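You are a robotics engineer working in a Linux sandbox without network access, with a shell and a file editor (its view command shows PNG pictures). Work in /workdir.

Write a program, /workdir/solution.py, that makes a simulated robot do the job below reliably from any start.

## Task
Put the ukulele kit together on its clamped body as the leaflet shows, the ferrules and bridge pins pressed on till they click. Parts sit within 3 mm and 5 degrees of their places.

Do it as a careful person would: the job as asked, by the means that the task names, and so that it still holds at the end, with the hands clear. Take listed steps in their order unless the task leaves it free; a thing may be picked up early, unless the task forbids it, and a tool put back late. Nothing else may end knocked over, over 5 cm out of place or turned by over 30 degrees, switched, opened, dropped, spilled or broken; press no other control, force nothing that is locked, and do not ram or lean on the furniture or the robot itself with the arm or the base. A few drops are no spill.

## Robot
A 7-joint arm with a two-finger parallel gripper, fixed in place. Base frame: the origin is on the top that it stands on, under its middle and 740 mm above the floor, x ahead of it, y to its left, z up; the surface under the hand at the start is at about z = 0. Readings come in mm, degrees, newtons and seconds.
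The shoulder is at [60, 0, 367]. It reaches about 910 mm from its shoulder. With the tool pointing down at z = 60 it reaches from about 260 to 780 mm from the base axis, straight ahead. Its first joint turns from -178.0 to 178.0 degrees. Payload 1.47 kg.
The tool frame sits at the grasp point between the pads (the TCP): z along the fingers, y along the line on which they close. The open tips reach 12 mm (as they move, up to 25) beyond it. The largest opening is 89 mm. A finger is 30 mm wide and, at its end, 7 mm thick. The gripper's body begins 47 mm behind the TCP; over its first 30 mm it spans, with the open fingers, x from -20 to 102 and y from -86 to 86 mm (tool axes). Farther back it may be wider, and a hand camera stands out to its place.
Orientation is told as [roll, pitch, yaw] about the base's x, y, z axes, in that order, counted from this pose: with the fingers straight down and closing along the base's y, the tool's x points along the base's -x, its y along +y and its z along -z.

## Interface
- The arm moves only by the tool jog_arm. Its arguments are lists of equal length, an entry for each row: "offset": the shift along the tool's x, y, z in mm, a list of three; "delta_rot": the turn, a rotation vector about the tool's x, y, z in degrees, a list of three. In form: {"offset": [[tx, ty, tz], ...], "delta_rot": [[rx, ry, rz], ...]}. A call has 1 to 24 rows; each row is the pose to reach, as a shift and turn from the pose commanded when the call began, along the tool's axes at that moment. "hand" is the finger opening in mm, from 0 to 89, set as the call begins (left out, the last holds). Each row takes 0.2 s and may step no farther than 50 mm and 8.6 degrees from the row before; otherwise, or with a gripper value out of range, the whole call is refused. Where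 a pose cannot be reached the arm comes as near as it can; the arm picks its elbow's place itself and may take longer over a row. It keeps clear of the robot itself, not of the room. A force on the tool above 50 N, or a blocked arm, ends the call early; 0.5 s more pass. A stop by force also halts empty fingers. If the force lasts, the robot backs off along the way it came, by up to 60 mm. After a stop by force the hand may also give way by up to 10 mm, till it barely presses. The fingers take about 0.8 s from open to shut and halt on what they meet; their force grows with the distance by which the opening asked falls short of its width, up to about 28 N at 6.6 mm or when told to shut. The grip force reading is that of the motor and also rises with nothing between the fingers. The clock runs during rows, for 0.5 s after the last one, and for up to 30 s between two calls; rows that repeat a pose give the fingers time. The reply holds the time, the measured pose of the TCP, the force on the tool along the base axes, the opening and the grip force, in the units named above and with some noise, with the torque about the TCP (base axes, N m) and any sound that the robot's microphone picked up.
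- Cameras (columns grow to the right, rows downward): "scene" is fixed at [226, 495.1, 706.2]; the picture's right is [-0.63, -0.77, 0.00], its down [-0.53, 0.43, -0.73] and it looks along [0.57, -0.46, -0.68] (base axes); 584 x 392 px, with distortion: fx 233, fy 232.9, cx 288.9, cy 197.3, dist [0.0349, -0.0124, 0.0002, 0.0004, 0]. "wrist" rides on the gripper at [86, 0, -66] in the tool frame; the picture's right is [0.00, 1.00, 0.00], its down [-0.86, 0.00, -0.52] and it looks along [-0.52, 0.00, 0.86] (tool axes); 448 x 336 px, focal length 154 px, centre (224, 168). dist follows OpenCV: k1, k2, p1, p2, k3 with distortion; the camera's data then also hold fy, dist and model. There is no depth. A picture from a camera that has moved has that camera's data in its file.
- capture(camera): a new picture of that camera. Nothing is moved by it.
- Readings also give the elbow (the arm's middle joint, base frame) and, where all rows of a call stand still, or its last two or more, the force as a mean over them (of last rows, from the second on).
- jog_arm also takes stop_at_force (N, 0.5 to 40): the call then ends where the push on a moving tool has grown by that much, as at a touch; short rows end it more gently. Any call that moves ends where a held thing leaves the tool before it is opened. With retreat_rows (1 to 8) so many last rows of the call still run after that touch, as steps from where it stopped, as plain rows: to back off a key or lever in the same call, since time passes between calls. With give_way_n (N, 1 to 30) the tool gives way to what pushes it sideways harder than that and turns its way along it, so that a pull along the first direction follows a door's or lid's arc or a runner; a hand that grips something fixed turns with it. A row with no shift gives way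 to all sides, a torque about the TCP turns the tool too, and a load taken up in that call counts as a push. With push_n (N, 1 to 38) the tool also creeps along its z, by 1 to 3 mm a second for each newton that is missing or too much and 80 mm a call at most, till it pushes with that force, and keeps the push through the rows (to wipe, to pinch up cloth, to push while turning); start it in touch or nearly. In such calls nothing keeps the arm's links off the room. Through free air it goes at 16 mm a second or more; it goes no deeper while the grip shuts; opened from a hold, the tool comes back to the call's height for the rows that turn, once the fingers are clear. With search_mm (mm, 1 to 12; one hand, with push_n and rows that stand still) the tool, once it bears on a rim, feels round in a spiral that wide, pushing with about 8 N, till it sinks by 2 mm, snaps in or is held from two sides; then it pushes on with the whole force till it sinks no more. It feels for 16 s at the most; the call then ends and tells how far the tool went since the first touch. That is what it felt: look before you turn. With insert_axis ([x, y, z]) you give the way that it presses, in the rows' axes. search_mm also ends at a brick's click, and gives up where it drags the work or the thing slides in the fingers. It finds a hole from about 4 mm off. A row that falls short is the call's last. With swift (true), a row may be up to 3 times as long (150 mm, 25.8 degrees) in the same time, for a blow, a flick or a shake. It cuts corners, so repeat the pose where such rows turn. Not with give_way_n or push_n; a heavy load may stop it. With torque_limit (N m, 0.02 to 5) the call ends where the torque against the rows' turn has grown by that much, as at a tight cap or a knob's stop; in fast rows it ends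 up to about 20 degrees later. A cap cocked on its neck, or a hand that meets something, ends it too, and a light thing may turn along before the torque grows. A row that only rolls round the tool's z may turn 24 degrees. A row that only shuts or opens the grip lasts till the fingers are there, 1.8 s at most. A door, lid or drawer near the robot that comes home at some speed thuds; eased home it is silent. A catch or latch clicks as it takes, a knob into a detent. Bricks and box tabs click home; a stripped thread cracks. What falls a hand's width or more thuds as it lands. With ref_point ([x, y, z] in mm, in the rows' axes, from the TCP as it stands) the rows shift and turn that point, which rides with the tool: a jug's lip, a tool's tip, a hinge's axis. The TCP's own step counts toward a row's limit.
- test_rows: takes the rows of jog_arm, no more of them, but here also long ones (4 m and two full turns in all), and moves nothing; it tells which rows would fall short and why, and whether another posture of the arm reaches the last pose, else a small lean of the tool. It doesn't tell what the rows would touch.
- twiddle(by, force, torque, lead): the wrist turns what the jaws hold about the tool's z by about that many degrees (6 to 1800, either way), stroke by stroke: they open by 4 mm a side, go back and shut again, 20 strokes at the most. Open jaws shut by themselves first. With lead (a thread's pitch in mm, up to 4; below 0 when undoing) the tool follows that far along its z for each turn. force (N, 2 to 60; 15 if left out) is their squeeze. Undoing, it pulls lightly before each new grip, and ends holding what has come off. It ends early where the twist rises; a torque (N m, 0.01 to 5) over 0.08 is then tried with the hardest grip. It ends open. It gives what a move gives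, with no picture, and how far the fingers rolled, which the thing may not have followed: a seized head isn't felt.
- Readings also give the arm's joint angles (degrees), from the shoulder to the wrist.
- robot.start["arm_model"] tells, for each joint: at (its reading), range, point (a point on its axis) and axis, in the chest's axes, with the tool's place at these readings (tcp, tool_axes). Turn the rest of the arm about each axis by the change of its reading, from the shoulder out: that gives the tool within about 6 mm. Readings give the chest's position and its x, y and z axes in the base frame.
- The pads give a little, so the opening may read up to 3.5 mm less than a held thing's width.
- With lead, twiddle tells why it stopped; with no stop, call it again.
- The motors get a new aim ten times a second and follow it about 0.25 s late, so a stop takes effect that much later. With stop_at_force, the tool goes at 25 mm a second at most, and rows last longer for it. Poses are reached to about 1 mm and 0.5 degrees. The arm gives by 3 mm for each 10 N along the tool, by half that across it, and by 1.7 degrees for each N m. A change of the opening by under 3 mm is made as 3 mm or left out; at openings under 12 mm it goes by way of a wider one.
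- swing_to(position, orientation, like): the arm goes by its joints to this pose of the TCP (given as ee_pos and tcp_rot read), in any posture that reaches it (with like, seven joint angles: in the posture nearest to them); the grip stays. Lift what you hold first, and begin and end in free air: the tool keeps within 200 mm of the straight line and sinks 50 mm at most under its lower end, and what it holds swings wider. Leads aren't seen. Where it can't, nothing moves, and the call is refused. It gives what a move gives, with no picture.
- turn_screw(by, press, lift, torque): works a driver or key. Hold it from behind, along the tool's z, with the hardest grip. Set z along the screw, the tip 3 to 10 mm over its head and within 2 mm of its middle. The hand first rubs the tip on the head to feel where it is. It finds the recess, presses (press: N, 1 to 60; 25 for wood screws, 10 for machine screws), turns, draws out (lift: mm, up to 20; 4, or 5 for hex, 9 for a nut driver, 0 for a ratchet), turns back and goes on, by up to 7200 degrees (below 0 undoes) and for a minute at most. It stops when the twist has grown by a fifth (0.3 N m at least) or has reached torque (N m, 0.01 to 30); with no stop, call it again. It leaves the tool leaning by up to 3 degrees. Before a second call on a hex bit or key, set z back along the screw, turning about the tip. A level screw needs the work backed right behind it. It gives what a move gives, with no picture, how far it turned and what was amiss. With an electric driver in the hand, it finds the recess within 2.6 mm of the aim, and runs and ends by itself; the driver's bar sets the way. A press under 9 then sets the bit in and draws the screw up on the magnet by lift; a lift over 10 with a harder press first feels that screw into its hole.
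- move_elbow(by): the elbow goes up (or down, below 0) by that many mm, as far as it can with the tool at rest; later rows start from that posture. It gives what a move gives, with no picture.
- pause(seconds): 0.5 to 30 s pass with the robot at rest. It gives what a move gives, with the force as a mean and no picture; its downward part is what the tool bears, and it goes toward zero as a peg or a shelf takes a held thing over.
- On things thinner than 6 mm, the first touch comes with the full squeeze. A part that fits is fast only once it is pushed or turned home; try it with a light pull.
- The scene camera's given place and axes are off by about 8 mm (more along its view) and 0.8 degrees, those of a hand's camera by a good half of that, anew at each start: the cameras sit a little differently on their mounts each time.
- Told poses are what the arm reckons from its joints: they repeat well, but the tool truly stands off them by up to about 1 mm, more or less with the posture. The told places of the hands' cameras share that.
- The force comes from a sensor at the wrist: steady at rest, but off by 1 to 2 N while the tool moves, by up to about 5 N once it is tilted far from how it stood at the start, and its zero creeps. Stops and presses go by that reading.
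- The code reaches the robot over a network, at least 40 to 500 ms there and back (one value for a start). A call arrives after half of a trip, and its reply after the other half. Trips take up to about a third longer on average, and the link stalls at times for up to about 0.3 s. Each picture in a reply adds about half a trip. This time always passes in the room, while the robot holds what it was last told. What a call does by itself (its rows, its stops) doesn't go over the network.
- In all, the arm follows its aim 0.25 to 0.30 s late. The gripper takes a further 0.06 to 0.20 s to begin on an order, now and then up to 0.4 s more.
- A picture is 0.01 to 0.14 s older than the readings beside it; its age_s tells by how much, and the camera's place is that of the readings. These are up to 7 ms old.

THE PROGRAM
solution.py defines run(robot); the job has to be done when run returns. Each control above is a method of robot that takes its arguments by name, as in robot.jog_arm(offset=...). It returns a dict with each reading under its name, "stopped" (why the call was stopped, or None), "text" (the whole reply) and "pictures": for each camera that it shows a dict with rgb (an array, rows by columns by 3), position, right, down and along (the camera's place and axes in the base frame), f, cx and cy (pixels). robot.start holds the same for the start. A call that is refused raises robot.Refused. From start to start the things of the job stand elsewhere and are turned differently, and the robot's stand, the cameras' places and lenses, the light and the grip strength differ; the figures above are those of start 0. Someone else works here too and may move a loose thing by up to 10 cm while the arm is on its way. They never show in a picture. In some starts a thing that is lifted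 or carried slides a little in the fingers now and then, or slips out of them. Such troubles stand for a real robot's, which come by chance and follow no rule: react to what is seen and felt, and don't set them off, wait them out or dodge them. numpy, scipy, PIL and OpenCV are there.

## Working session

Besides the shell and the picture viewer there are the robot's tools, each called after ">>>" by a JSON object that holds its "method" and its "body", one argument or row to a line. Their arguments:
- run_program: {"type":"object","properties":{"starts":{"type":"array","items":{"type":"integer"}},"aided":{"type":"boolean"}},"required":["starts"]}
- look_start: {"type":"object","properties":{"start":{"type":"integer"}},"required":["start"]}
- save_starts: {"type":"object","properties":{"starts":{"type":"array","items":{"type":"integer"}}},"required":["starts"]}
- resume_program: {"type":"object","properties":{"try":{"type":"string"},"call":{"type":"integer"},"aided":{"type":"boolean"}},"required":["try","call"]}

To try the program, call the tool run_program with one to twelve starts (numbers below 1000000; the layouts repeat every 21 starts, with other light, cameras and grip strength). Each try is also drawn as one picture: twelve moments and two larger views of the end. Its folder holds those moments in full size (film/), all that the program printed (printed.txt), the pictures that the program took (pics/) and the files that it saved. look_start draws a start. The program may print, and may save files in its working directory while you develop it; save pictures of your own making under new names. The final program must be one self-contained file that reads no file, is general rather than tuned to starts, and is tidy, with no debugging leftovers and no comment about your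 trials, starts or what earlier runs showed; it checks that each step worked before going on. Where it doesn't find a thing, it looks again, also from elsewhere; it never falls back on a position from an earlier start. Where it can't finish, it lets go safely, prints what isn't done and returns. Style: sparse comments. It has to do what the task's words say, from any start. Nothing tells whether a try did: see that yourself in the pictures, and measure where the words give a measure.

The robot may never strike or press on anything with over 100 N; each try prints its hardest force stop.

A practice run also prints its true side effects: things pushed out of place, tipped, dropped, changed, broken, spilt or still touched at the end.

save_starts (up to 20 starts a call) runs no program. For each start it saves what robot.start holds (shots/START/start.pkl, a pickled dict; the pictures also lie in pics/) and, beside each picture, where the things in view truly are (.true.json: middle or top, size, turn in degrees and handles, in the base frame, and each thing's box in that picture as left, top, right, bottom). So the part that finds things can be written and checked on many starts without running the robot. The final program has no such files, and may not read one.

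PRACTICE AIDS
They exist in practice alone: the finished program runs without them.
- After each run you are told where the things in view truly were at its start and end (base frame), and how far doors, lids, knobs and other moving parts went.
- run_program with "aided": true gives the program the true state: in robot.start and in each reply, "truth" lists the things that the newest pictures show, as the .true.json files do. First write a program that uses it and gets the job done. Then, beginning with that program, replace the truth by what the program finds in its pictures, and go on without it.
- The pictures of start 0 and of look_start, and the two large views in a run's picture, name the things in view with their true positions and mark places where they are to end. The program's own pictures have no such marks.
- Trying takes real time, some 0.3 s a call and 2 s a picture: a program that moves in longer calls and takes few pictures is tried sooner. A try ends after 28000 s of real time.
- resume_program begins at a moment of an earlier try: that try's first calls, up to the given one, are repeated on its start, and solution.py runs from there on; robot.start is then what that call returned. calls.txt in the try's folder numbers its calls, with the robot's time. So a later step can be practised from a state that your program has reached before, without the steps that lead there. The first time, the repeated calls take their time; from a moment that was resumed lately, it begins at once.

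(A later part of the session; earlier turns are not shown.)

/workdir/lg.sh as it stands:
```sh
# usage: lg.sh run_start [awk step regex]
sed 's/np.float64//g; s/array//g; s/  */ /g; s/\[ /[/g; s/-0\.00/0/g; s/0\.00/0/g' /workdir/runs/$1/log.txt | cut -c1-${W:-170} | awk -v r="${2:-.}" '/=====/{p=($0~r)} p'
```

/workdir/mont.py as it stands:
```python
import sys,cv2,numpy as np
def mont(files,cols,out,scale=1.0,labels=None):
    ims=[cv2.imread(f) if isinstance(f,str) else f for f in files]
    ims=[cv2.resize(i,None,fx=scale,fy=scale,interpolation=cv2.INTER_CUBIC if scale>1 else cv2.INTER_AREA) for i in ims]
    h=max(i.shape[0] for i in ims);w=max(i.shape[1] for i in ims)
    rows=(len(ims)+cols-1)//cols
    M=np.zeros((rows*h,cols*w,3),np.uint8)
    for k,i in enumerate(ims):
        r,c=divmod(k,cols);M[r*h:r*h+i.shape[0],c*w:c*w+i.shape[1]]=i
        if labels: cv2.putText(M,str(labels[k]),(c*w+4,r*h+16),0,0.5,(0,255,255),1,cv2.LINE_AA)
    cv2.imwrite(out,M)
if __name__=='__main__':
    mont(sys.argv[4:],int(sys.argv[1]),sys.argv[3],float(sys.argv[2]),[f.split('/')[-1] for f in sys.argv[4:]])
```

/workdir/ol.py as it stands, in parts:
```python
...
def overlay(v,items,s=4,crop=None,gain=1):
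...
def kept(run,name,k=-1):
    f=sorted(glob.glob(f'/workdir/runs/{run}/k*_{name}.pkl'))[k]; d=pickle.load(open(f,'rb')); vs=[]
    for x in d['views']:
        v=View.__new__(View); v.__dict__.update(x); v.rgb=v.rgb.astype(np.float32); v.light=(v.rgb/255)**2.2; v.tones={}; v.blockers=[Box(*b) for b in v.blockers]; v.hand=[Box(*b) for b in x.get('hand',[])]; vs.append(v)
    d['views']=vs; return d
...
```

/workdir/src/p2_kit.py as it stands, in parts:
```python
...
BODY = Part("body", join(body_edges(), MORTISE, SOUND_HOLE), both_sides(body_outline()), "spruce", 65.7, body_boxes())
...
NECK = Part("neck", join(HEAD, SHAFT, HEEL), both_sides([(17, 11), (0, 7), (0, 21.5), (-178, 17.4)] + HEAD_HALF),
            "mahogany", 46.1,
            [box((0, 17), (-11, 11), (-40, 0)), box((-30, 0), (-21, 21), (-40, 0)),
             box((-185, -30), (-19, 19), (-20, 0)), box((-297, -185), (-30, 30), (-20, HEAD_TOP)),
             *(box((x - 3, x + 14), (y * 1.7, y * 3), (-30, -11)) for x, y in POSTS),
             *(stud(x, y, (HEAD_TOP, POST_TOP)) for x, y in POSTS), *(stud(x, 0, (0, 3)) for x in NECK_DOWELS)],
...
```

```bash
cd /workdir; cat src/p3_vision.py
```

```text
# ---------------------------------------------------------------- seeing

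def camera_pose(picture):
    pose = at(*picture["position"])
    u, _, vt = np.linalg.svd(np.array([picture["right"], picture["down"], picture["along"]]).T)
    pose[:3, :3] = u @ vt
    return pose


class View:
    """A picture with its camera's pose and the things that are known to block its sight."""

    def __init__(self, picture, correction=np.eye(4)):
        self.rgb = picture["rgb"].astype(np.float32)
        self.light = (self.rgb / 255) ** 2.2
        self.focal = picture["f"]
        self.centre = np.array([picture["cx"], picture["cy"]]) - 0.5
        self.distortion = picture.get("dist", (0, 0))
        self.size = np.array(self.rgb.shape[1::-1])
        self.told = camera_pose(picture)
        self.pose = self.told @ correction
        self.tool, self.hand, self.blockers, self.tones = None, [], [], {}

    def pixels(self, local):
        flat = local[..., :2] / np.maximum(local[..., 2:], 1)
        r2 = np.minimum((flat ** 2).sum(-1, keepdims=True), 4)
        return flat * (1 + self.distortion[0] * r2 + self.distortion[1] * r2 ** 2) * self.focal + self.centre

    def sees(self, points, margin=3):
        local = apply(inv(self.pose), points)
        uv = self.pixels(local)
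        seen = (local[:, 2] > 15) & (uv >= margin).all(1) & (uv <= self.size - 1 - margin).all(1)
        seen[seen] = ~hidden_by(self.blockers, self.pose[:3, 3], points[seen])
        return seen

    def sample(self, image, points):
        uv = self.pixels(apply(inv(self.pose), points)).astype(np.float32)
        grid = uv.reshape(-1, uv.shape[-2], 2)
        out = cv2.remap(image, grid[..., 0], grid[..., 1], cv2.INTER_LINEAR, borderMode=cv2.BORDER_REPLICATE)
        return out.reshape(*uv.shape[:-1], -1)

    def tone(self, name):
        """How much each pixel looks like that material, by its colour relative to the table top."""
        if name not in self.tones:
            log = np.log(cv2.GaussianBlur(self.rgb, (0, 0), 0.6) + 4)
            hues = np.dstack([log[..., 0] - log[..., 2], log[..., 0] - log[..., 1], log.mean(2)])
            lit = hues[hues[..., 2] > min(3.6, np.median(hues[..., 2]) - 0.01)]
            table = lit[lit[:, 0] < np.percentile(lit[:, 0], 3) + 0.15]
            self.tones[name] = tone_map(hues - np.median(table, axis=0).astype(np.float32), name)
        return self.tones[name]

    def trace(self, group, pose):
        """The visible samples: their points, what lies beyond, their pixels and outward normals in the picture."""
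        camera = inv(pose) @ self.pose
        point, along = group["point"], group["along"]
        sight = unit(camera[:3, 3] - point)
        face, wall = (sight * group["face"]).sum(1) > 0, (sight * group["wall"]).sum(1) > 0
        flank = unit(np.cross(along, sight)) * group["radius"][:, None]
        is_round = group["radius"] != 0
        outward = np.where(is_round[:, None], flank, np.where(face[:, None], group["wall"], group["face"]))
        point = point + flank
        use = (is_round | np.where(group["rim"], face, face != wall)) & self.sees(apply(pose, point), 5)
        point, along, outward, beyond = point[use], along[use], outward[use], group["beyond"][use]
        uv, ahead, beside = (self.pixels(apply(inv(camera), point + 0.1 * way)) for way in (0, along, outward))
        normal = unit(ahead - uv)[:, ::-1] * (-1, 1)
        return point, beyond, uv, normal * np.sign(((beside - uv) * normal).sum(1))[:, None]

    def contrast(self, group, pose, tone):
        """How much more of the tone there is just inside the model's outline than just outside."""
        _, beyond, uv, normal = self.trace(group, pose)
        uv, normal = uv[beyond == EITHER], normal[beyond == EITHER]
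        if len(uv) < 10:
            return np.nan
        inside, outside = (map_coordinates(self.tone(tone), (uv + way * normal).T[::-1], order=1) for way in (-2, 2))
        return np.mean(inside - outside)

    def match(self, group, pose, reach):
        """Finds the picture's edge beside each visible sample; errors are in pixels, outwards."""
        point, beyond, uv, normal = self.trace(group, pose)
        if not len(point):
            return None
        camera, tangent = inv(pose) @ self.pose, normal[:, ::-1] * (-1, 1)
        local = apply(inv(camera), point)
        steps = np.arange(-reach - 2, reach + 2.01, 0.25)
        profile = 0
        for aside in (-0.7, 0, 0.7):
            grid = ((uv + aside * tangent)[:, None] + normal[:, None] * steps[:, None]).astype(np.float32)
            profile = profile + cv2.remap(self.light, grid[..., 0], grid[..., 1], cv2.INTER_CUBIC,
                                          borderMode=cv2.BORDER_REPLICATE) / 3
        fall = -4 * gaussian_filter1d(255 * np.maximum(profile, 0) ** (1 / 2.2), 2.4, axis=1, order=1)
        strength = np.linalg.norm(fall, axis=2)
        peak = np.zeros(strength.shape, bool)
        peak[:, 1:-1] = (strength[:, 1:-1] >= strength[:, 2:]) & (strength[:, 1:-1] > strength[:, :-2])
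        merit = strength * peak * (fall.sum(2) * beyond[:, None] >= 0) * (np.abs(steps) <= reach + 0.25)
        rows = np.arange(len(uv))
        best = (merit * np.exp(-0.85 * (steps / reach) ** 2)).argmax(1)

        # Blur mixes light, not grey levels, so the edge is placed in linear light.
        slope = np.linalg.norm(gaussian_filter1d(profile, 2.4, axis=1, order=1), axis=2)
        near = np.abs(np.arange(len(steps)) - best[:, None]) <= 3
        top = np.clip((slope * near).argmax(1), 1, len(steps) - 2)
        a, b, c = (slope[rows, top + k] for k in (-1, 0, 1))
        error = steps[top] + 0.25 * np.clip(0.5 * (a - c) / np.minimum(a - 2 * b + c, -1e-9), -1, 1)

        pull = np.c_[normal, -(normal * local[:, :2]).sum(1) / local[:, 2]] * self.focal / local[:, 2:]
        contrast = merit[rows, best]
        return Match(error, contrast ** 2 / (contrast ** 2 + 30), np.sign(fall[rows, best].sum(1)),
                     point, pull @ camera[:3, :3].T, -np.c_[pull, np.radians(np.cross(local, pull))])

    def support(self, group, pose, tolerance=0.8):
        """The number of visible samples, and how many of them lie on an edge."""
        found = self.match(group, pose, 2)
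        if found is None:
            return 0, 0
        return len(found.error), int(((np.abs(found.error) < tolerance) & (found.weight > 0.35)).sum())


Match = namedtuple("Match", "error weight sign point pull camera_pull")
Fit = namedtuple("Fit", "pose share close count doubt correction")

LEVEL, ON_TABLE, ASKEW = (3, 3, 0.05, 0.05, 0.05, 10), (8, 8, 1.0, 0.1, 0.1, 5), (8, 8, 8, 5, 5, 5)
FINE, WIDE = (3, 2, 1.5, 1.5), (8, 6, 4, 3, 2, 1.5, 1.5)


def refine(group, views, guess, spread=ON_TABLE, reaches=FINE, pivot=(0, 0, 0), calibrate=False):
    """Fits an edge model to the views. spread is the guess's uncertainty along and about its own axes.

    The arm's reckoning drifts as it moves, so the result holds where the last view was taken.
    With calibrate, the camera's offset on its mount is fitted too.
    """
    apart = [50 if calibrate else gap(view.told, views[-1].told)[0] for view in views]
    slack = np.outer(np.clip(apart, 0.1, 200), (0.005,) * 3 + (0.001,) * 3)
    mount = (5,) * 3 + (0.5,) * 3 if calibrate else (1e-3,) * 6
    prior = np.r_[spread, 0.15, mount, slack.ravel()] ** -2.0
    state, normal = np.zeros(len(prior)), np.diag(prior)
    pivot = np.array(pivot, float)
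    poses = [view.pose for view in views]

    def posed():
        for k, view in enumerate(views):
            view.pose = poses[k] @ twist(state[7:13] + state[13 + 6 * k:19 + 6 * k])
        return guess @ at(*pivot) @ twist(state) @ at(*-pivot)

    for reach in reaches:
        pose, rows, errors, weights = posed(), [], [], []
        for k, view in enumerate(views):
            found = view.match(group, pose, reach)
            if found is not None:
                row = np.zeros((len(found.error), len(prior)))
                row[:, :7] = np.c_[found.pull, np.radians(np.cross(found.point - pivot, found.pull)), found.sign]
                row[:, 7:13] = row[:, 13 + 6 * k:19 + 6 * k] = found.camera_pull
                rows.append(row)
                errors.append(found.error - found.sign * state[6])
                weights.append(found.weight / 0.4 ** 2)
        if not rows:
            break
        rows, errors, weights = np.concatenate(rows), np.concatenate(errors), np.concatenate(weights)
        step = np.zeros(len(prior))
        for scale in reach / np.array([1, 2, 3, 4, 5]):
            weighted = rows.T * (weights / (1 + ((errors - rows @ step) / scale) ** 2))
            normal = weighted @ rows + np.diag(prior)
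            step = np.linalg.solve(normal, weighted @ errors - prior * state)
        state += step
    pose = posed()
    count, good = np.sum([view.support(group, pose) for view in views], axis=0)
    close = support(group, views, pose, 0.4)
    for view, original in zip(views, poses):
        view.pose = original
    return Fit(pose, good / max(count, 1), close, count, np.sqrt(np.diag(np.linalg.inv(normal)))[:6], twist(state[7:13]))


def support(group, views, pose, tolerance=0.8):
    count, good = np.sum([view.support(group, pose, tolerance) for view in views], axis=0)
    return good / max(count, 1)


def measure(part, views, guess, reaches=FINE, pivot=(0, 0, 0)):
    """Fits a part that most likely lies level, but may lie askew."""
    small = part.name in FALLEN
    fit = refine(part.edges, views, level_about(guess, pivot), LEVEL if small else ON_TABLE, reaches, pivot)
    if fit.share < 0.85 and not small:
        other = refine(part.edges, views, guess, ASKEW, reaches[:2] + reaches, pivot)
        if other.share > fit.share + 0.06 and apply(other.pose, middle_of(part))[2] > depth_of(part) - 3:
            return other
    return fit._replace(pose=level_about(fit.pose, pivot))


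def tone_map(colours, tone):
    warm, red, bright = np.moveaxis(colours, -1, 0)
    thing, mahogany = ramp(warm, 0.1, 0.35), ramp(red, 0.5, 0.68)
    if tone == "mahogany":
        return mahogany
    if tone == "rosewood":
        return ramp(warm, 0.2, 0.42) * ramp(warm, 0.95, 0.75) * (0.5 + 0.5 * ramp(bright, 0.1, -0.3))
    if tone == "spruce":
        return 0.5 * ramp(warm - red, 0.1, 0.45) * (1 - mahogany) + 0.5 * ramp(bright, -0.6, 0.4)
    if tone == "maple":
        return thing * (1 - mahogany) * (0.5 + 0.5 * ramp(bright, -0.6, -0.1))
    if tone == "beech":
        return 0.5 * thing + 0.5 * ramp(warm, 0.6, 0.9) * (1 - mahogany)
    if tone == "brass":
        return ramp(warm - red, 0.6, 0.9)
    return ramp(warm, 0.08, 0.2) * ramp(warm, 0.7, 0.55) * ramp(bright, -0.3, 0.1)


def top_view(views, tone, frame, half, cell):
    """The tone on the frame's plane, from whichever view sees each cell best; NaN where none does."""
    u, v = (np.arange(-h, h + 1e-6, cell) for h in half)
    ground = apply(frame, np.stack(np.meshgrid(u, v, [0.0]), -1)[:, :, 0])
    out, best = np.full(ground.shape[:2], np.nan, np.float32), np.full(ground.shape[:2], np.inf)
    for view in views:
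        distance = np.linalg.norm(ground - view.pose[:3, 3], axis=2)
        better = view.sees(ground.reshape(-1, 3), 1).reshape(best.shape) & (distance < best)
        out[better] = view.sample(view.tone(tone), ground)[..., 0][better]
        best[better] = distance[better]
    return out


def candidates(part, views, frame, half, cell=2.0, count=4, margin=10.0):
    """Level poses on the frame's plane where the part's footprint stands out, best first."""
    tone = top_view(views, part.tone, frame, half, cell)
    known = ~np.isnan(tone)
    tone = np.where(known, tone, 0.3).astype(np.float32)
    outline = np.array(part.outline, float)
    middle = (outline.min(0) + outline.max(0)) / 2
    radii = np.linalg.norm(outline - middle, axis=1)
    size = int((radii.max() + margin) / cell) + 2
    is_round = len(outline) > 8 and np.ptp(radii) < 1
    score, angle = np.full(tone.shape, -1.0, np.float32), np.zeros(tone.shape)
    for yaw in np.arange(0, 360, 360 if is_round else np.clip(np.degrees(2.5 * cell / radii.max()), 3, 15)):
        inside = np.zeros((2 * size + 1,) * 2, np.uint8)
        corners = (outline - middle) @ at(yaw=yaw)[:2, :2].T / cell + size
        cv2.fillPoly(inside, [np.round(corners * 16).astype(np.int32)], 1, shift=4)
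        around = (cv2.distanceTransform(1 - inside, cv2.DIST_L2, 3) * cell <= margin) & (inside == 0)
        core = (cv2.distanceTransform(inside, cv2.DIST_L2, 3) * cell <= 2.5 * margin) & (inside == 1)
        response = cv2.filter2D(tone, -1, (core / core.sum() - around / around.sum()).astype(np.float32),
                                borderType=cv2.BORDER_REPLICATE)
        angle[response > score] = yaw
        score = np.maximum(score, response)
    found = []
    for _ in range(count):
        row, column = np.unravel_index(score.argmax(), score.shape)
        pose = frame @ at(column * cell - half[0], row * cell - half[1], 0, angle[row, column]) @ at(*-middle)
        found.append((float(score[row, column]), pose))
        cv2.circle(score, (int(column), int(row)), int(min(radii.max(), 40) / cell) + 1, -1.0, -1)
    return found


def specks(tone, views, frame, half, cell=2.0):
    """How much a small thing of that tone stands out on the frame's plane, in all views that see the place."""
    scores = []
    for view in views:
        picture = top_view([view], tone, frame, half, cell)
        seen = (~np.isnan(picture)).astype(np.float32)
        core, around = (cv2.GaussianBlur(np.nan_to_num(picture), (0, 0), size / cell)
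                        / (cv2.GaussianBlur(seen, (0, 0), size / cell) + 1e-6) for size in (2, 10))
        scores.append(np.where(seen > 0, core - around, np.inf))
    score = np.min(scores, axis=0) * np.where(np.isfinite(scores).sum(0) > 1, 1, 0.6)
    return np.where(np.isfinite(score), score, 0)


def carving_angle(view, pose):
    """How far the rosette's twelve petals are turned from the pose's x axis."""
    radii, angles = np.arange(8, 19.5, 0.5), np.radians(np.arange(0, 360, 2.0))
    points = radii[:, None, None] * np.c_[np.cos(angles), np.sin(angles), 0 * angles]
    grey = view.sample(view.rgb.mean(2), apply(pose, points))[..., 0]
    wave = np.cos(2 * np.pi * (radii - 10.7) / 7.5) @ grey @ np.exp(12j * angles)
    return np.degrees(np.angle(wave)) / 12
```

```bash
cd /workdir; cat > t2.py <<'E'
from ol import *
d=kept('029_start79','neck_sock',0)
ims=[]
for v in d['views']:
    ims.append(overlay(v,[(BODY.edges,d['base']),(NECK.edges,v.tool@d['held'])],s=2))
cv2.imwrite('v/a.png',np.hstack(ims))
print(d['base'], d['held'])
E
python3 t2.py; ls runs/029_start79/*.json runs/029_start79/*.txt; grep -n -i 'body\|jig' runs/029_start79/*.txt | head
```

```text
[[  -1.     -0.      0.    347.97]
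 [   0.     -1.     -0.   -280.17]
 [   0.     -0.      1.     66.01]
 [   0.      0.      0.      1.  ]] [[  1.    -0.01  -0.01 104.61]
 [ -0.01  -1.    -0.    -0.65]
 [ -0.01   0.    -1.    12.06]
 [  0.     0.     0.     1.  ]]
runs/029_start79/calls.txt
runs/029_start79/log.txt
runs/029_start79/printed.txtls: cannot access 'runs/029_start79/*.json': No such file or directory
```

View /workdir/v/a.png

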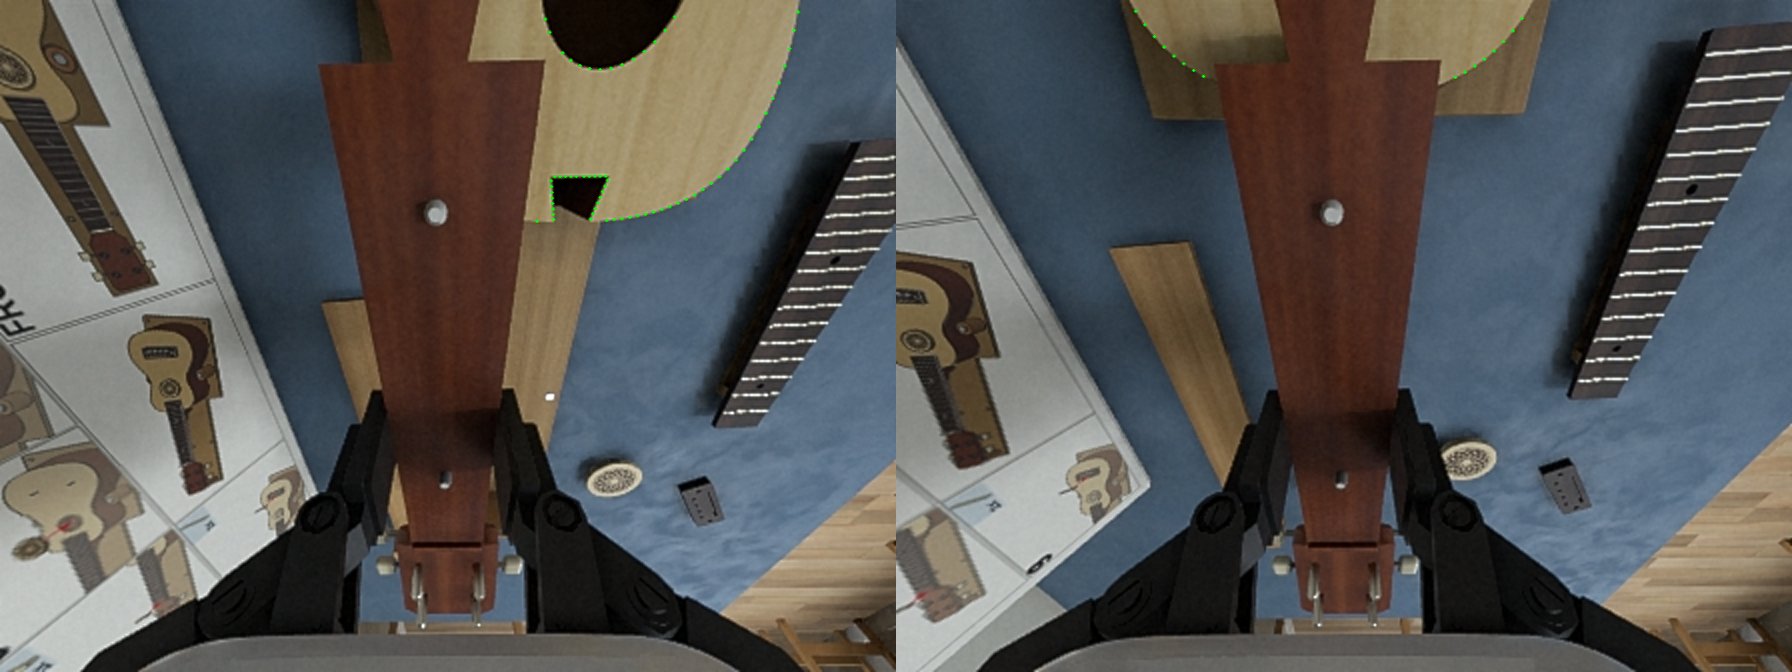

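```bash
cd /workdir; cat > t10.py <<'E'
import re,glob,sys,numpy as np
np.set_printoptions(suppress=True,precision=2,linewidth=200)
def nums(s): return [float(x) for x in re.findall(r'-?\d+\.?\d*',s.replace('float64',''))]
for f in sorted(glob.glob('runs/0[2-9][0-9]_start*/log.txt')):
    if f[5:8]<sys.argv[1]: continue
    L=open(f).read().split('=====')
    for sec in L:
        if not sec.startswith(' neck'): continue
        tries=[];ch=None;so=None
        for l in sec.split('\n'):
            if l.startswith('choose'): ch=nums(l)[-6:]
            if l.startswith('socket'): so=nums(l)
            if l.startswith('settled'): tries.append([nums(l)[:8],[]])
            if l.startswith('down') and tries: tries[-1][1].append(nums(l))
        if not tries: continue
        n=int(f.split('start')[1].split('/')[0])
        last=tries[-1]
        first=tries[0]
        print(f[5:8],n,'L%d'%(n%21),'tries',len(tries),'pol',np.array(ch)[[0,1,3]],'n',so[1],'set',np.array(first[0][2:4]),np.array(first[0][7]),'d1',np.array(first[1][0])[[0,1,2,4]],'end',np.array(last[1][-1])[[0,1,2,5]], last[0][:2])
E
python3 t10.py 020
```

```text
020 3 L3 tries 1 pol [ 46. 315.  44.] n 75.0 set [-0.12  0.05] -0.12 d1 [-0.6  -0.29 34.91 -0.55] end [-0.29  0.23  0.35 -0.05] [0.0, 0.0]
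020 5 L5 tries 1 pol [-31. 545.  31.] n 30.0 set [ 0.02 -0.21] 0.03 d1 [ 0.04  0.41 34.72  0.02] end [-0.39  0.47  0.3  -0.02] [0.0, 0.0]
020 7 L7 tries 1 pol [ 56. 394.  34.] n 58.0 set [0.18 0.02] 0.03 d1 [ 0.21  0.42 34.6  -0.15] end [0.46 0.05 0.65 0.11] [0.0, 0.0]
020 8 L8 tries 1 pol [ 56. 394.  34.] n 44.0 set [-0.02 -0.01] -0.06 d1 [-0.07  0.44 34.95 -0.11] end [-0.38  0.2   0.59 -0.02] [0.0, 0.0]
023 29 L8 tries 1 pol [ 56. 394.  34.] n 49.0 set [0.17 0.11] -0.14 d1 [ 0.03 -0.11 34.92 -0.42] end [0.05 0.5  0.44 0.19] [0.0, 0.0]
023 30 L9 tries 1 pol [  5. 371.  40.] n 59.0 set [ 0.23 -0.02] 0.12 d1 [ 0.16  0.05 34.69 -0.23] end [-1.11  0.06  0.43 -0.02] [0.0, 0.0]
023 31 L10 tries 1 pol [  5. 370.  40.] n 72.0 set [0.11 0.01] 0.13 d1 [-0.11  0.35 34.34 -0.14] end [-0.25  0.26  0.42 -0.13] [0.0, 0.0]
023 32 L11 tries 1 pol [-36. 490. 171.] n 60.0 set [-0.12  0.17] 0.2 d1 [ 0.61  0.25 34.62 -0.28] end [-0.09  0.3   1.17  0.08] [0.0, 0.0]
023 33 L12 tries 1 pol [  5. 370.  40.] n 69.0 set [-0.09  0.2 ] -0.23 d1 [-0.08  0.46 34.51 -0.11] end [-0.24  0.01  0.24 -0.41] [0.0, 0.0]
023 34 L13 tries 2 pol [-46. 314. 136.] n 81.0 set [0.2  0.12] 0.21 d1 [-0.05  0.48 40.53 -2.24] end [0.56 0.27 0.29 0.26] [0.0, 0.0]
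023 35 L14 tries 1 pol [-38. 280. 128.] n 57.0 set [ 0.03 -0.2 ] 0.08 d1 [ 0.16  0.15 35.18 -0.36] end [ 0.26 -0.18  0.29  0.02] [0.0, 0.0]
023 36 L15 tries 1 pol [  5. 370.  40.] n 55.0 set [0.22 0.29] 0.05 d1 [-0.03  0.28 35.05 -0.42] end [-0.04  0.3  -0.01 -0.11] [0.0, 0.0]
023 37 L16 tries 1 pol [-31. 545.  31.] n 39.0 set [ 0.13 -0.02] 0.13 d1 [-0.29 -0.03 34.27  0.04] end [-0.72 -0.2   0.3  -0.13] [0.0, 0.0]
023 38 L17 tries 1 pol [ -7. 300.  52.] n 82.0 set [-0.26  0.4 ] 0.1 d1 [ 0.08  0.4  35.22 -0.32] end [0.81 0.32 0.48 0.05] [0.0, 0.0]
023 39 L18 tries 1 pol [  5. 369.  40.] n 63.0 set [0.17 0.36] -0.07 d1 [-0.29  0.05 35.13 -0.21] end [-0.17 -0.45  0.85  0.03] [0.0, 0.0]
023 40 L19 tries 1 pol [ 46. 315.  44.] n 79.0 set [ 0.07 -0.19] 0.02 d1 [ 0.09  0.   35.74 -0.5 ] end [-0.12  0.17  0.34 -0.2 ] [0.0, 0.0]
025 29 L8 tries 2 pol [ 56. 394.  34.] n 50.0 set [ 0.15 -0.28] 0.09 d1 [ 0.09  0.01 39.71 -3.1 ] end [-0.19  0.29  0.16 -0.  ] [0.0, 0.0]
025 33 L12 tries 1 pol [  5. 370.  40.] n 70.0 set [0.19 0.65] -0.21 d1 [-0.41 -0.23 36.73 -0.94] end [-0.23  0.58 -0.09  0.16] [0.0, 0.0]
025 36 L15 tries 1 pol [  5. 370.  40.] n 54.0 set [0.02 0.41] 0.23 d1 [ 0.24  0.5  35.22 -0.22] end [-0.84  0.03 -0.03  0.14] [0.0, 0.0]
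025 37 L16 tries 1 pol [-31. 545.  31.] n 38.0 set [-0.37  0.18] 0.21 d1 [ 0.03 -0.21 34.9  -0.23] end [-0.48 -0.37  0.14 -0.01] [0.0, 0.0]
026 42 L0 tries 1 pol [  5. 369.  40.] n 64.0 set [0.12 0.09] 0.15 d1 [-0.06  0.26 34.7  -0.11] end [-0.44  0.17  0.3   0.13] [0.0, 0.0]
026 43 L1 tries 1 pol [  5. 370.  40.] n 85.0 set [0.2  0.06] 0.03 d1 [ 0.07  0.39 35.14 -0.14] end [-0.9  -0.06  0.45  0.24] [0.0, 0.0]
026 44 L2 tries 1 pol [ 56. 394.  34.] n 57.0 set [0.37 0.1 ] 0.04 d1 [-0.09  0.24 35.35 -0.15] end [-0.55 -0.    0.38  0.09] [0.0, 0.0]
026 45 L3 tries 1 pol [ 46. 315.  44.] n 76.0 set [ 0.03 -0.18] 0.09 d1 [ 0.32 -0.07 34.68 -0.1 ] end [0.05 0.04 0.73 0.05] [0.0, 0.0]
026 46 L4 tries 1 pol [ 56. 393.  34.] n 69.0 set [-0.11  0.16] 0.24 d1 [ 0.04 -0.17 35.4  -0.55] end [-0.1   0.36  0.17 -0.01] [0.0, 0.0]
026 47 L5 tries 1 pol [-31. 545.  31.] n 35.0 set [ 0.18 -0.11] -0.13 d1 [ 0.01 -0.2  34.97 -0.1 ] end [-0.78 -0.36  0.41 -0.4 ] [0.0, 0.0]
026 48 L6 tries 1 pol [ 56. 394.  34.] n 69.0 set [0.05 0.01] -0.02 d1 [ 0.24 -0.07 35.33 -0.25] end [-0.33 -0.04 -0.04 -0.01] [0.0, 0.0]
026 49 L7 tries 1 pol [ 56. 393.  34.] n 74.0 set [-0.47  0.41] 0.08 d1 [ 0.1   0.11 34.55 -0.07] end [ 0.41 -0.16  1.08 -0.08] [0.0, 0.0]
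026 50 L8 tries 1 pol [ 56. 394.  34.] n 69.0 set [0.09 0.11] 0.13 d1 [ 0.3  -0.09 35.56 -0.4 ] end [-0.31 -0.17  0.51 -0.15] [0.0, 0.0]
026 53 L11 tries 1 pol [-36. 489. 171.] n 60.0 set [-0.22 -0.05] 0.02 d1 [ 0.59 -0.21 35.22 -0.09] end [-0.07 -0.45  0.76 -0.22] [0.0, 0.0]
026 55 L13 tries 1 pol [-46. 314. 136.] n 80.0 set [-0.04 -0.07] -0.24 d1 [ 0.05 -0.17 34.9  -0.23] end [ 0.53 -0.14  0.64  0.11] [0.0, 0.0]
026 56 L14 tries 1 pol [-38. 280. 128.] n 62.0 set [0.04 0.15] -0.11 d1 [ 0.3   0.15 34.52 -0.03] end [ 0.52 -0.24  0.17  0.11] [0.0, 0.0]
028 51 L9 tries 1 pol [  5. 371.  40.] n 82.0 set [-0.17 -0.2 ] -0.24 d1 [ 0.2  -0.04 35.31 -0.43] end [0.82 0.42 0.33 0.11] [0.0, 0.0]
028 52 L10 tries 1 pol [  5. 370.  40.] n 84.0 set [0.74 0.67] 0.04 d1 [ 0.06  0.28 35.29 -0.46] end [-0.74  0.39  0.49 -0.14] [0.0, 0.0]
028 54 L12 tries 1 pol [  5. 370.  40.] n 86.0 set [-0.63  0.2 ] -0.11 d1 [-0.02 -0.43 35.22 -0.4 ] end [0.53 0.11 0.52 0.04] [0.0, 0.0]
028 57 L15 tries 1 pol [  5. 370.  40.] n 70.0 set [-0.03 -0.07] 0.03 d1 [ 0.09 -0.2  34.75 -0.56] end [-0.27  0.27  0.47  0.02] [0.0, 0.0]
028 58 L16 tries 4 pol [-31. 544.  31.] n 67.0 set [-0.01 -0.15] 0.08 d1 [-0.17  0.31 39.79 -3.46] end [-0.82  1.32  0.11  0.25] [0.0, 1.1]
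028 59 L17 tries 1 pol [ -7. 300.  52.] n 80.0 set [ 0.16 -0.1 ] -0.02 d1 [ 0.05  0.1  35.83 -0.72] end [-1.   -0.12  0.4  -0.07] [0.0, 0.0]
028 64 L1 tries 1 pol [  5. 369.  40.] n 73.0 set [ 0.1  -0.23] -0.23 d1 [ 0.52  0.97 34.52 -0.17] end [-0.86  0.15  0.39  0.07] [0.0, 0.0]
028 65 L2 tries 1 pol [ 56. 394.  34.] n 63.0 set [ 0.14 -0.04] 0.09 d1 [-0.16  0.17 35.27 -0.05] end [-0.29  0.13  0.63 -0.06] [0.0, 0.0]
028 66 L3 tries 1 pol [ 46. 315.  44.] n 89.0 set [-0.13 -0.3 ] 0.13 d1 [ 0.03  0.19 34.12 -0.13] end [-0.72  0.13  1.07  0.19] [0.0, 0.0]
028 74 L11 tries 1 pol [-36. 490. 171.] n 43.0 set [-0.22 -0.  ] -0.01 d1 [ 0.62 -0.14 34.89 -0.17] end [ 0.   -0.27  0.51 -0.05] [0.0, 0.0]
028 76 L13 tries 1 pol [-46. 314. 135.] n 73.0 set [-0.64 -0.55] 0.08 d1 [-0.04  0.23 36.31 -0.85] end [ 0.28 -0.06  0.34  0.07] [0.0, 0.0]
028 77 L14 tries 1 pol [-38. 280. 128.] n 76.0 set [-0.07  0.23] 0.2 d1 [-0.23 -0.35 36.19 -0.93] end [-0.51 -0.34  0.34 -0.  ] [0.0, 0.0]
029 60 L18 tries 1 pol [  5. 370.  40.] n 78.0 set [0.33 0.06] 0.12 d1 [ 0.34 -0.33 34.43 -0.21] end [-0.11 -0.26  0.42  0.09] [0.0, 0.0]
029 61 L19 tries 1 pol [ 46. 316.  44.] n 65.0 set [0.08 0.07] -0.04 d1 [ 0.07 -0.02 34.83 -0.25] end [-0.1   0.24  0.4  -0.04] [0.0, 0.0]
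029 63 L0 tries 2 pol [  5. 370.  40.] n 60.0 set [-0.03  0.03] 0.02 d1 [ 0.8   0.2  39.83 -2.98] end [ 0.    0.19  0.26 -0.06] [-1.1, 0.0]
029 67 L4 tries 1 pol [ 56. 393.  34.] n 50.0 set [-0.07 -0.1 ] 0.0 d1 [-0.44  0.06 34.86 -0.09] end [-0.82  0.52  0.75  0.11] [0.0, 0.0]
029 68 L5 tries 1 pol [-31. 547.  31.] n 46.0 set [ 0.16 -0.1 ] -0.13 d1 [-0.03  0.37 36.77 -0.82] end [-0.51 -0.09  0.49 -0.  ] [0.0, 0.0]
029 69 L6 tries 1 pol [ 56. 393.  34.] n 62.0 set [-0.09 -0.16] -0.23 d1 [-0.06 -0.06 34.66 -0.08] end [ 0.16  0.53  0.92 -0.  ] [0.0, 0.0]
029 70 L7 tries 1 pol [ 56. 396.  34.] n 60.0 set [ 0.07 -0.44] -0.08 d1 [ 0.04 -0.25 35.14 -0.27] end [-0.51  0.29  0.28  0.13] [0.0, 0.0]
029 71 L8 tries 1 pol [ 56. 393.  34.] n 49.0 set [0.18 0.05] 0.3 d1 [-0.41 -0.1  36.35 -0.82] end [-1.9  -0.13  0.44 -0.02] [0.0, 0.0]
029 79 L16 tries 10 pol [-31. 544.  31.] n 84.0 set [ 0.16 -0.3 ] 0.19 d1 [ 0.16 -0.8  40.06 -3.77] end [-0.94  0.13 24.14  0.23] [1.3, -1.5]
029 95 L11 tries 1 pol [-36. 489. 171.] n 47.0 set [-0.04  0.  ] -0.17 d1 [-0.28  0.22 35.16 -0.41] end [0.04 0.17 0.99 0.07] [0.0, 0.0]
029 97 L13 tries 1 pol [-46. 313. 136.] n 76.0 set [0.08 0.12] 0.12 d1 [-0.15  0.01 34.54 -0.3 ] end [-0.44  0.1   0.69  0.04] [0.0, 0.0]
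029 98 L14 tries 1 pol [-38. 281. 128.] n 72.0 set [0.19 0.05] 0.13 d1 [-0.43 -0.18 34.75 -0.24] end [0.16 0.27 0.78 0.34] [0.0, 0.0]
```

```bash
cd /workdir; W=110 sh lg.sh 028_start58 '= neck' | head -60; for s in 023_start34 025_start29 029_start63; do echo $s; W=110 sh lg.sh $s '= neck' | grep -A9 -m1 settled; done
```

```text
===== neck 44.0
spot neck ((1.74), ([507.75, -394.67, 46.94]), -176, 0)
choose 1.88 (-105, 0, 12, 0, 38.7, 0, 0, None) 0 [-35.00 675.00 59.00 39.00 0 0] [-31.00 544.00 79.00 31.00 0 
source 0.94 0.86 594 [-0.47 0.02 -0.31 0 0 0] [508.22 -394.66 46.63]
at [-0.02 0.08 -0.16 -0.10 0.10 0.01] [0.20 -0.20 0.30]
closed 38.7 27.5 [0.20 0 0.50]
in hand 0.9 282 [-0.18 -0.01 0 0.04 0.01 0.05]
in hand 0.94 282 [-0.06 -0.01 -0.05 -0.08 0.04 0.11]
socket 1.0 67 [0.10 0.22 0.38] [-0.07 -0.79 0.18 -0.03 0 -0.06]
settled (0, 0) [-0.01 -0.15 -0.34 -0.31 0.05 0.08]
in hand 0.91 282 [0.90 0.04 0.33 0.20 3.41 -0.20]
down [-0.17 0.31 39.79 0.48 -3.46 0.06] [0.20 0 0.10]
in hand 0.88 280 [1.24 0 0.37 -0.07 4.51 0.15]
down [0.01 -0.27 39.73 -0.28 -4.78 0.06] [-0.10 0 1.10]
in hand 0.84 280 [0.13 -0.03 2.90 -0.16 5.43 0.26]
down [-3.32 -0.89 39.28 -0.40 -5.30 -0.46] [0.10 -0.40 0.20]
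in hand 0.85 280 [0.01 0.04 0.01 0.01 0.04 -0.08]
settled (-1.1, 0) [-1.00 -0.09 -0.31 -0.02 -0.24 -0.09]
in hand 0.86 277 [1.75 -0.01 -2.39 0.09 3.19 -0.08]
down [2.68 -0.06 39.58 0 -3.14 -0.10] [0.20 0.30 0.80]
in hand 0.83 276 [1.20 0.02 0.39 0.04 4.54 -0.04]
down [2.26 0.24 39.55 -0.03 -4.58 0.21] [0 0.60 1.50]
in hand 0.82 280 [0.48 0 1.25 -0.08 4.77 0.09]
down [1.52 0.51 39.54 -0.15 -4.75 -0.05] [-0.60 0.30 2.20]
in hand 0.82 279 [0.12 0.06 -1.27 0.03 0.07 -0.32]
settled (1.1, 0) [0.61 0.41 0.03 -0.11 -0.12 -0.04]
in hand 0.78 280 [0.36 -0.07 0.23 0 2.14 0.26]
down [0.48 0.51 39.50 -0.35 -2.56 -0.01] [-1.20 0.19 2.20]
in hand 0.76 283 [0.91 0.04 0.16 -0.06 5.81 0]
down [-0.26 -0.10 39.43 0.18 -5.37 0.16] [0.70 0.50 0.70]
in hand 0.71 282 [0.16 -0.02 2.08 0.02 4.03 0.16]
down [-2.50 0.27 39.38 -0.16 -4.10 -0.08] [-0.90 0.49 2.40]
in hand 0.75 282 [0.20 0 -1.94 -0.05 0.05 0.11]
settled (0, 1.1) [0.13 -0.65 -0.32 -0.05 -0.05 -0.02]
in hand 0.82 281 [-0.03 -0.05 -0.05 0.03 0.17 -0.01]
down [-0.17 0.44 35.96 0.05 -0.42 0.19] [-1.21 1.59 2.10]
in hand 0.79 281 [-0.02 0.04 -0.06 -0.13 0.76 0.05]
down [-0.21 0.82 29.84 -0.01 -0.78 0] [-0.31 1.10 0.40]
in hand 0.75 281 [-0.08 -0.34 0.03 0.22 0.02 0.04]
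down [0.13 0.97 21.83 -0.28 0 -0.23] [-0.11 1.60 0.70]
in hand 0.68 282 [-0.11 -0.18 -0.34 0.15 0 -0.28]
down [0.35 0.73 13.10 0.40 0.41 -0.18] [-0.11 1.40 0.50]
in hand 0.77 280 [0.12 0.40 0.34 -0.32 0.10 0.27]
down [-0.17 1.13 4.92 -0.35 -0.10 0.30] [0.10 0.30 0.30]
 !! short ((3.472562532301571), (0.45644498339557876)) [-38.0, 32.2, 4.6, 122.2, 112.2, 19.8, 37.3] [-1.00 0.6
in hand 0.74 281 [0.08 0.14 -0.04 -0.10 -0.23 -0.03]
down [-0.82 1.32 0.11 -0.02 0.13 0.25] [0.61 -1.00 7.60]
 !! short ((3.3241540277188846), (0.09999999999999373)) [-38.2, 29.7, 5.1, 123.4, 109.2, 19.1, 40.8] [0.10 -0.
 push 1.2 0.0 [0 -0.10] [-1.00 0.70 2.60] 0.0
 push 2.4 0.0 [0 0] [0.20 -0.20 3.50] 0.0
 push 3.45 0.0 [0 -0.10] [-0.60 0.50 5.90] 0.0
 push 4.05 0.0 [-0.10 0] [0.50 -0.30 6.70] 0.0
press 6 0.0 -0.13
in place neck 0.91 54 [-0.51 -0.61 0.04 0 0 0.22] 0
023_start34
settled (0, 0) [0.20 0.12 0.05 0.12 -0.05 0.21]
in hand 0.92 283 [0.58 0.03 0.19 0.05 2.19 -0.14]
down [-0.05 0.48 40.53 0.27 -2.24 0.27] [-0.20 0.10 -0.10]
in hand 0.91 300 [1.26 0.06 0.41 0.08 4.63 -0.28]
down [0.16 -0.15 39.78 0.13 -4.67 -0.09] [0 0.10 0.30]
in hand 0.87 300 [1.20 0.02 0.42 -0.11 5.20 0.05]
down [-0.43 0.32 39.75 0.03 -5.07 0.18] [-0.20 0.30 0.40]
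in hand 0.87 300 [0.04 0 0 -0.01 0.08 0.01]
settled (0, 0) [0.21 0.02 -0.28 -0.09 0.25 -0.20]
in hand 0.88 300 [-0.01 -0.01 -0.04 0.04 0.17 -0.05]
025_start29
settled (0, 0) [0.15 -0.28 0.30 0.15 -0.19 0.09]
in hand 0.89 279 [0.74 0.01 0.22 -0.04 2.91 0.03]
down [0.09 0.01 39.71 0.11 -3.10 0.09] [0.20 0 0.20]
in hand 0.86 278 [1.32 -0.01 0.23 -0.05 5.04 0.06]
down [0.28 0.28 39.89 -0.28 -5.04 -0.07] [0.20 0 0.50]
in hand 0.86 278 [1.04 0.01 0.26 0.01 4.72 -0.02]
down [-0.16 0.25 39.74 0.14 -4.76 0.04] [-0.20 0.20 0.50]
in hand 0.87 278 [0.01 0 0.01 0.08 0.04 -0.14]
settled (0, 0) [0.01 -0.04 -0.12 -0.19 -0.30 0.18]
in hand 0.86 278 [-0.04 0.03 -0.05 -0.09 0.14 0.14]
029_start63
settled (0, 0) [-0.03 0.03 0.16 0.13 -0.30 0.02]
in hand 0.85 280 [0.95 -0.03 -0.17 -0.11 3.07 0.14]
down [0.80 0.20 39.83 -0.15 -2.98 0.01] [0 0.14 0.40]
in hand 0.86 279 [1.95 0 -0.94 0.16 4.90 -0.17]
down [1.95 0.40 40.15 0.40 -4.98 0.07] [0.07 0.21 0.20]
in hand 0.9 279 [1.26 0.03 0.46 0.24 4.99 -0.38]
down [1.49 -0.07 40.18 0.23 -5.17 -0.32] [-0.14 0.14 0.20]
in hand 0.9 279 [-0.03 -0.01 -0.04 0.01 0.02 -0.03]
settled (-1.1, 0) [-1.13 0.04 0.06 0.28 -0.29 -0.23]
in hand 0.86 278 [0.13 -0.05 -0.01 -0.08 0.57 0.21]
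```

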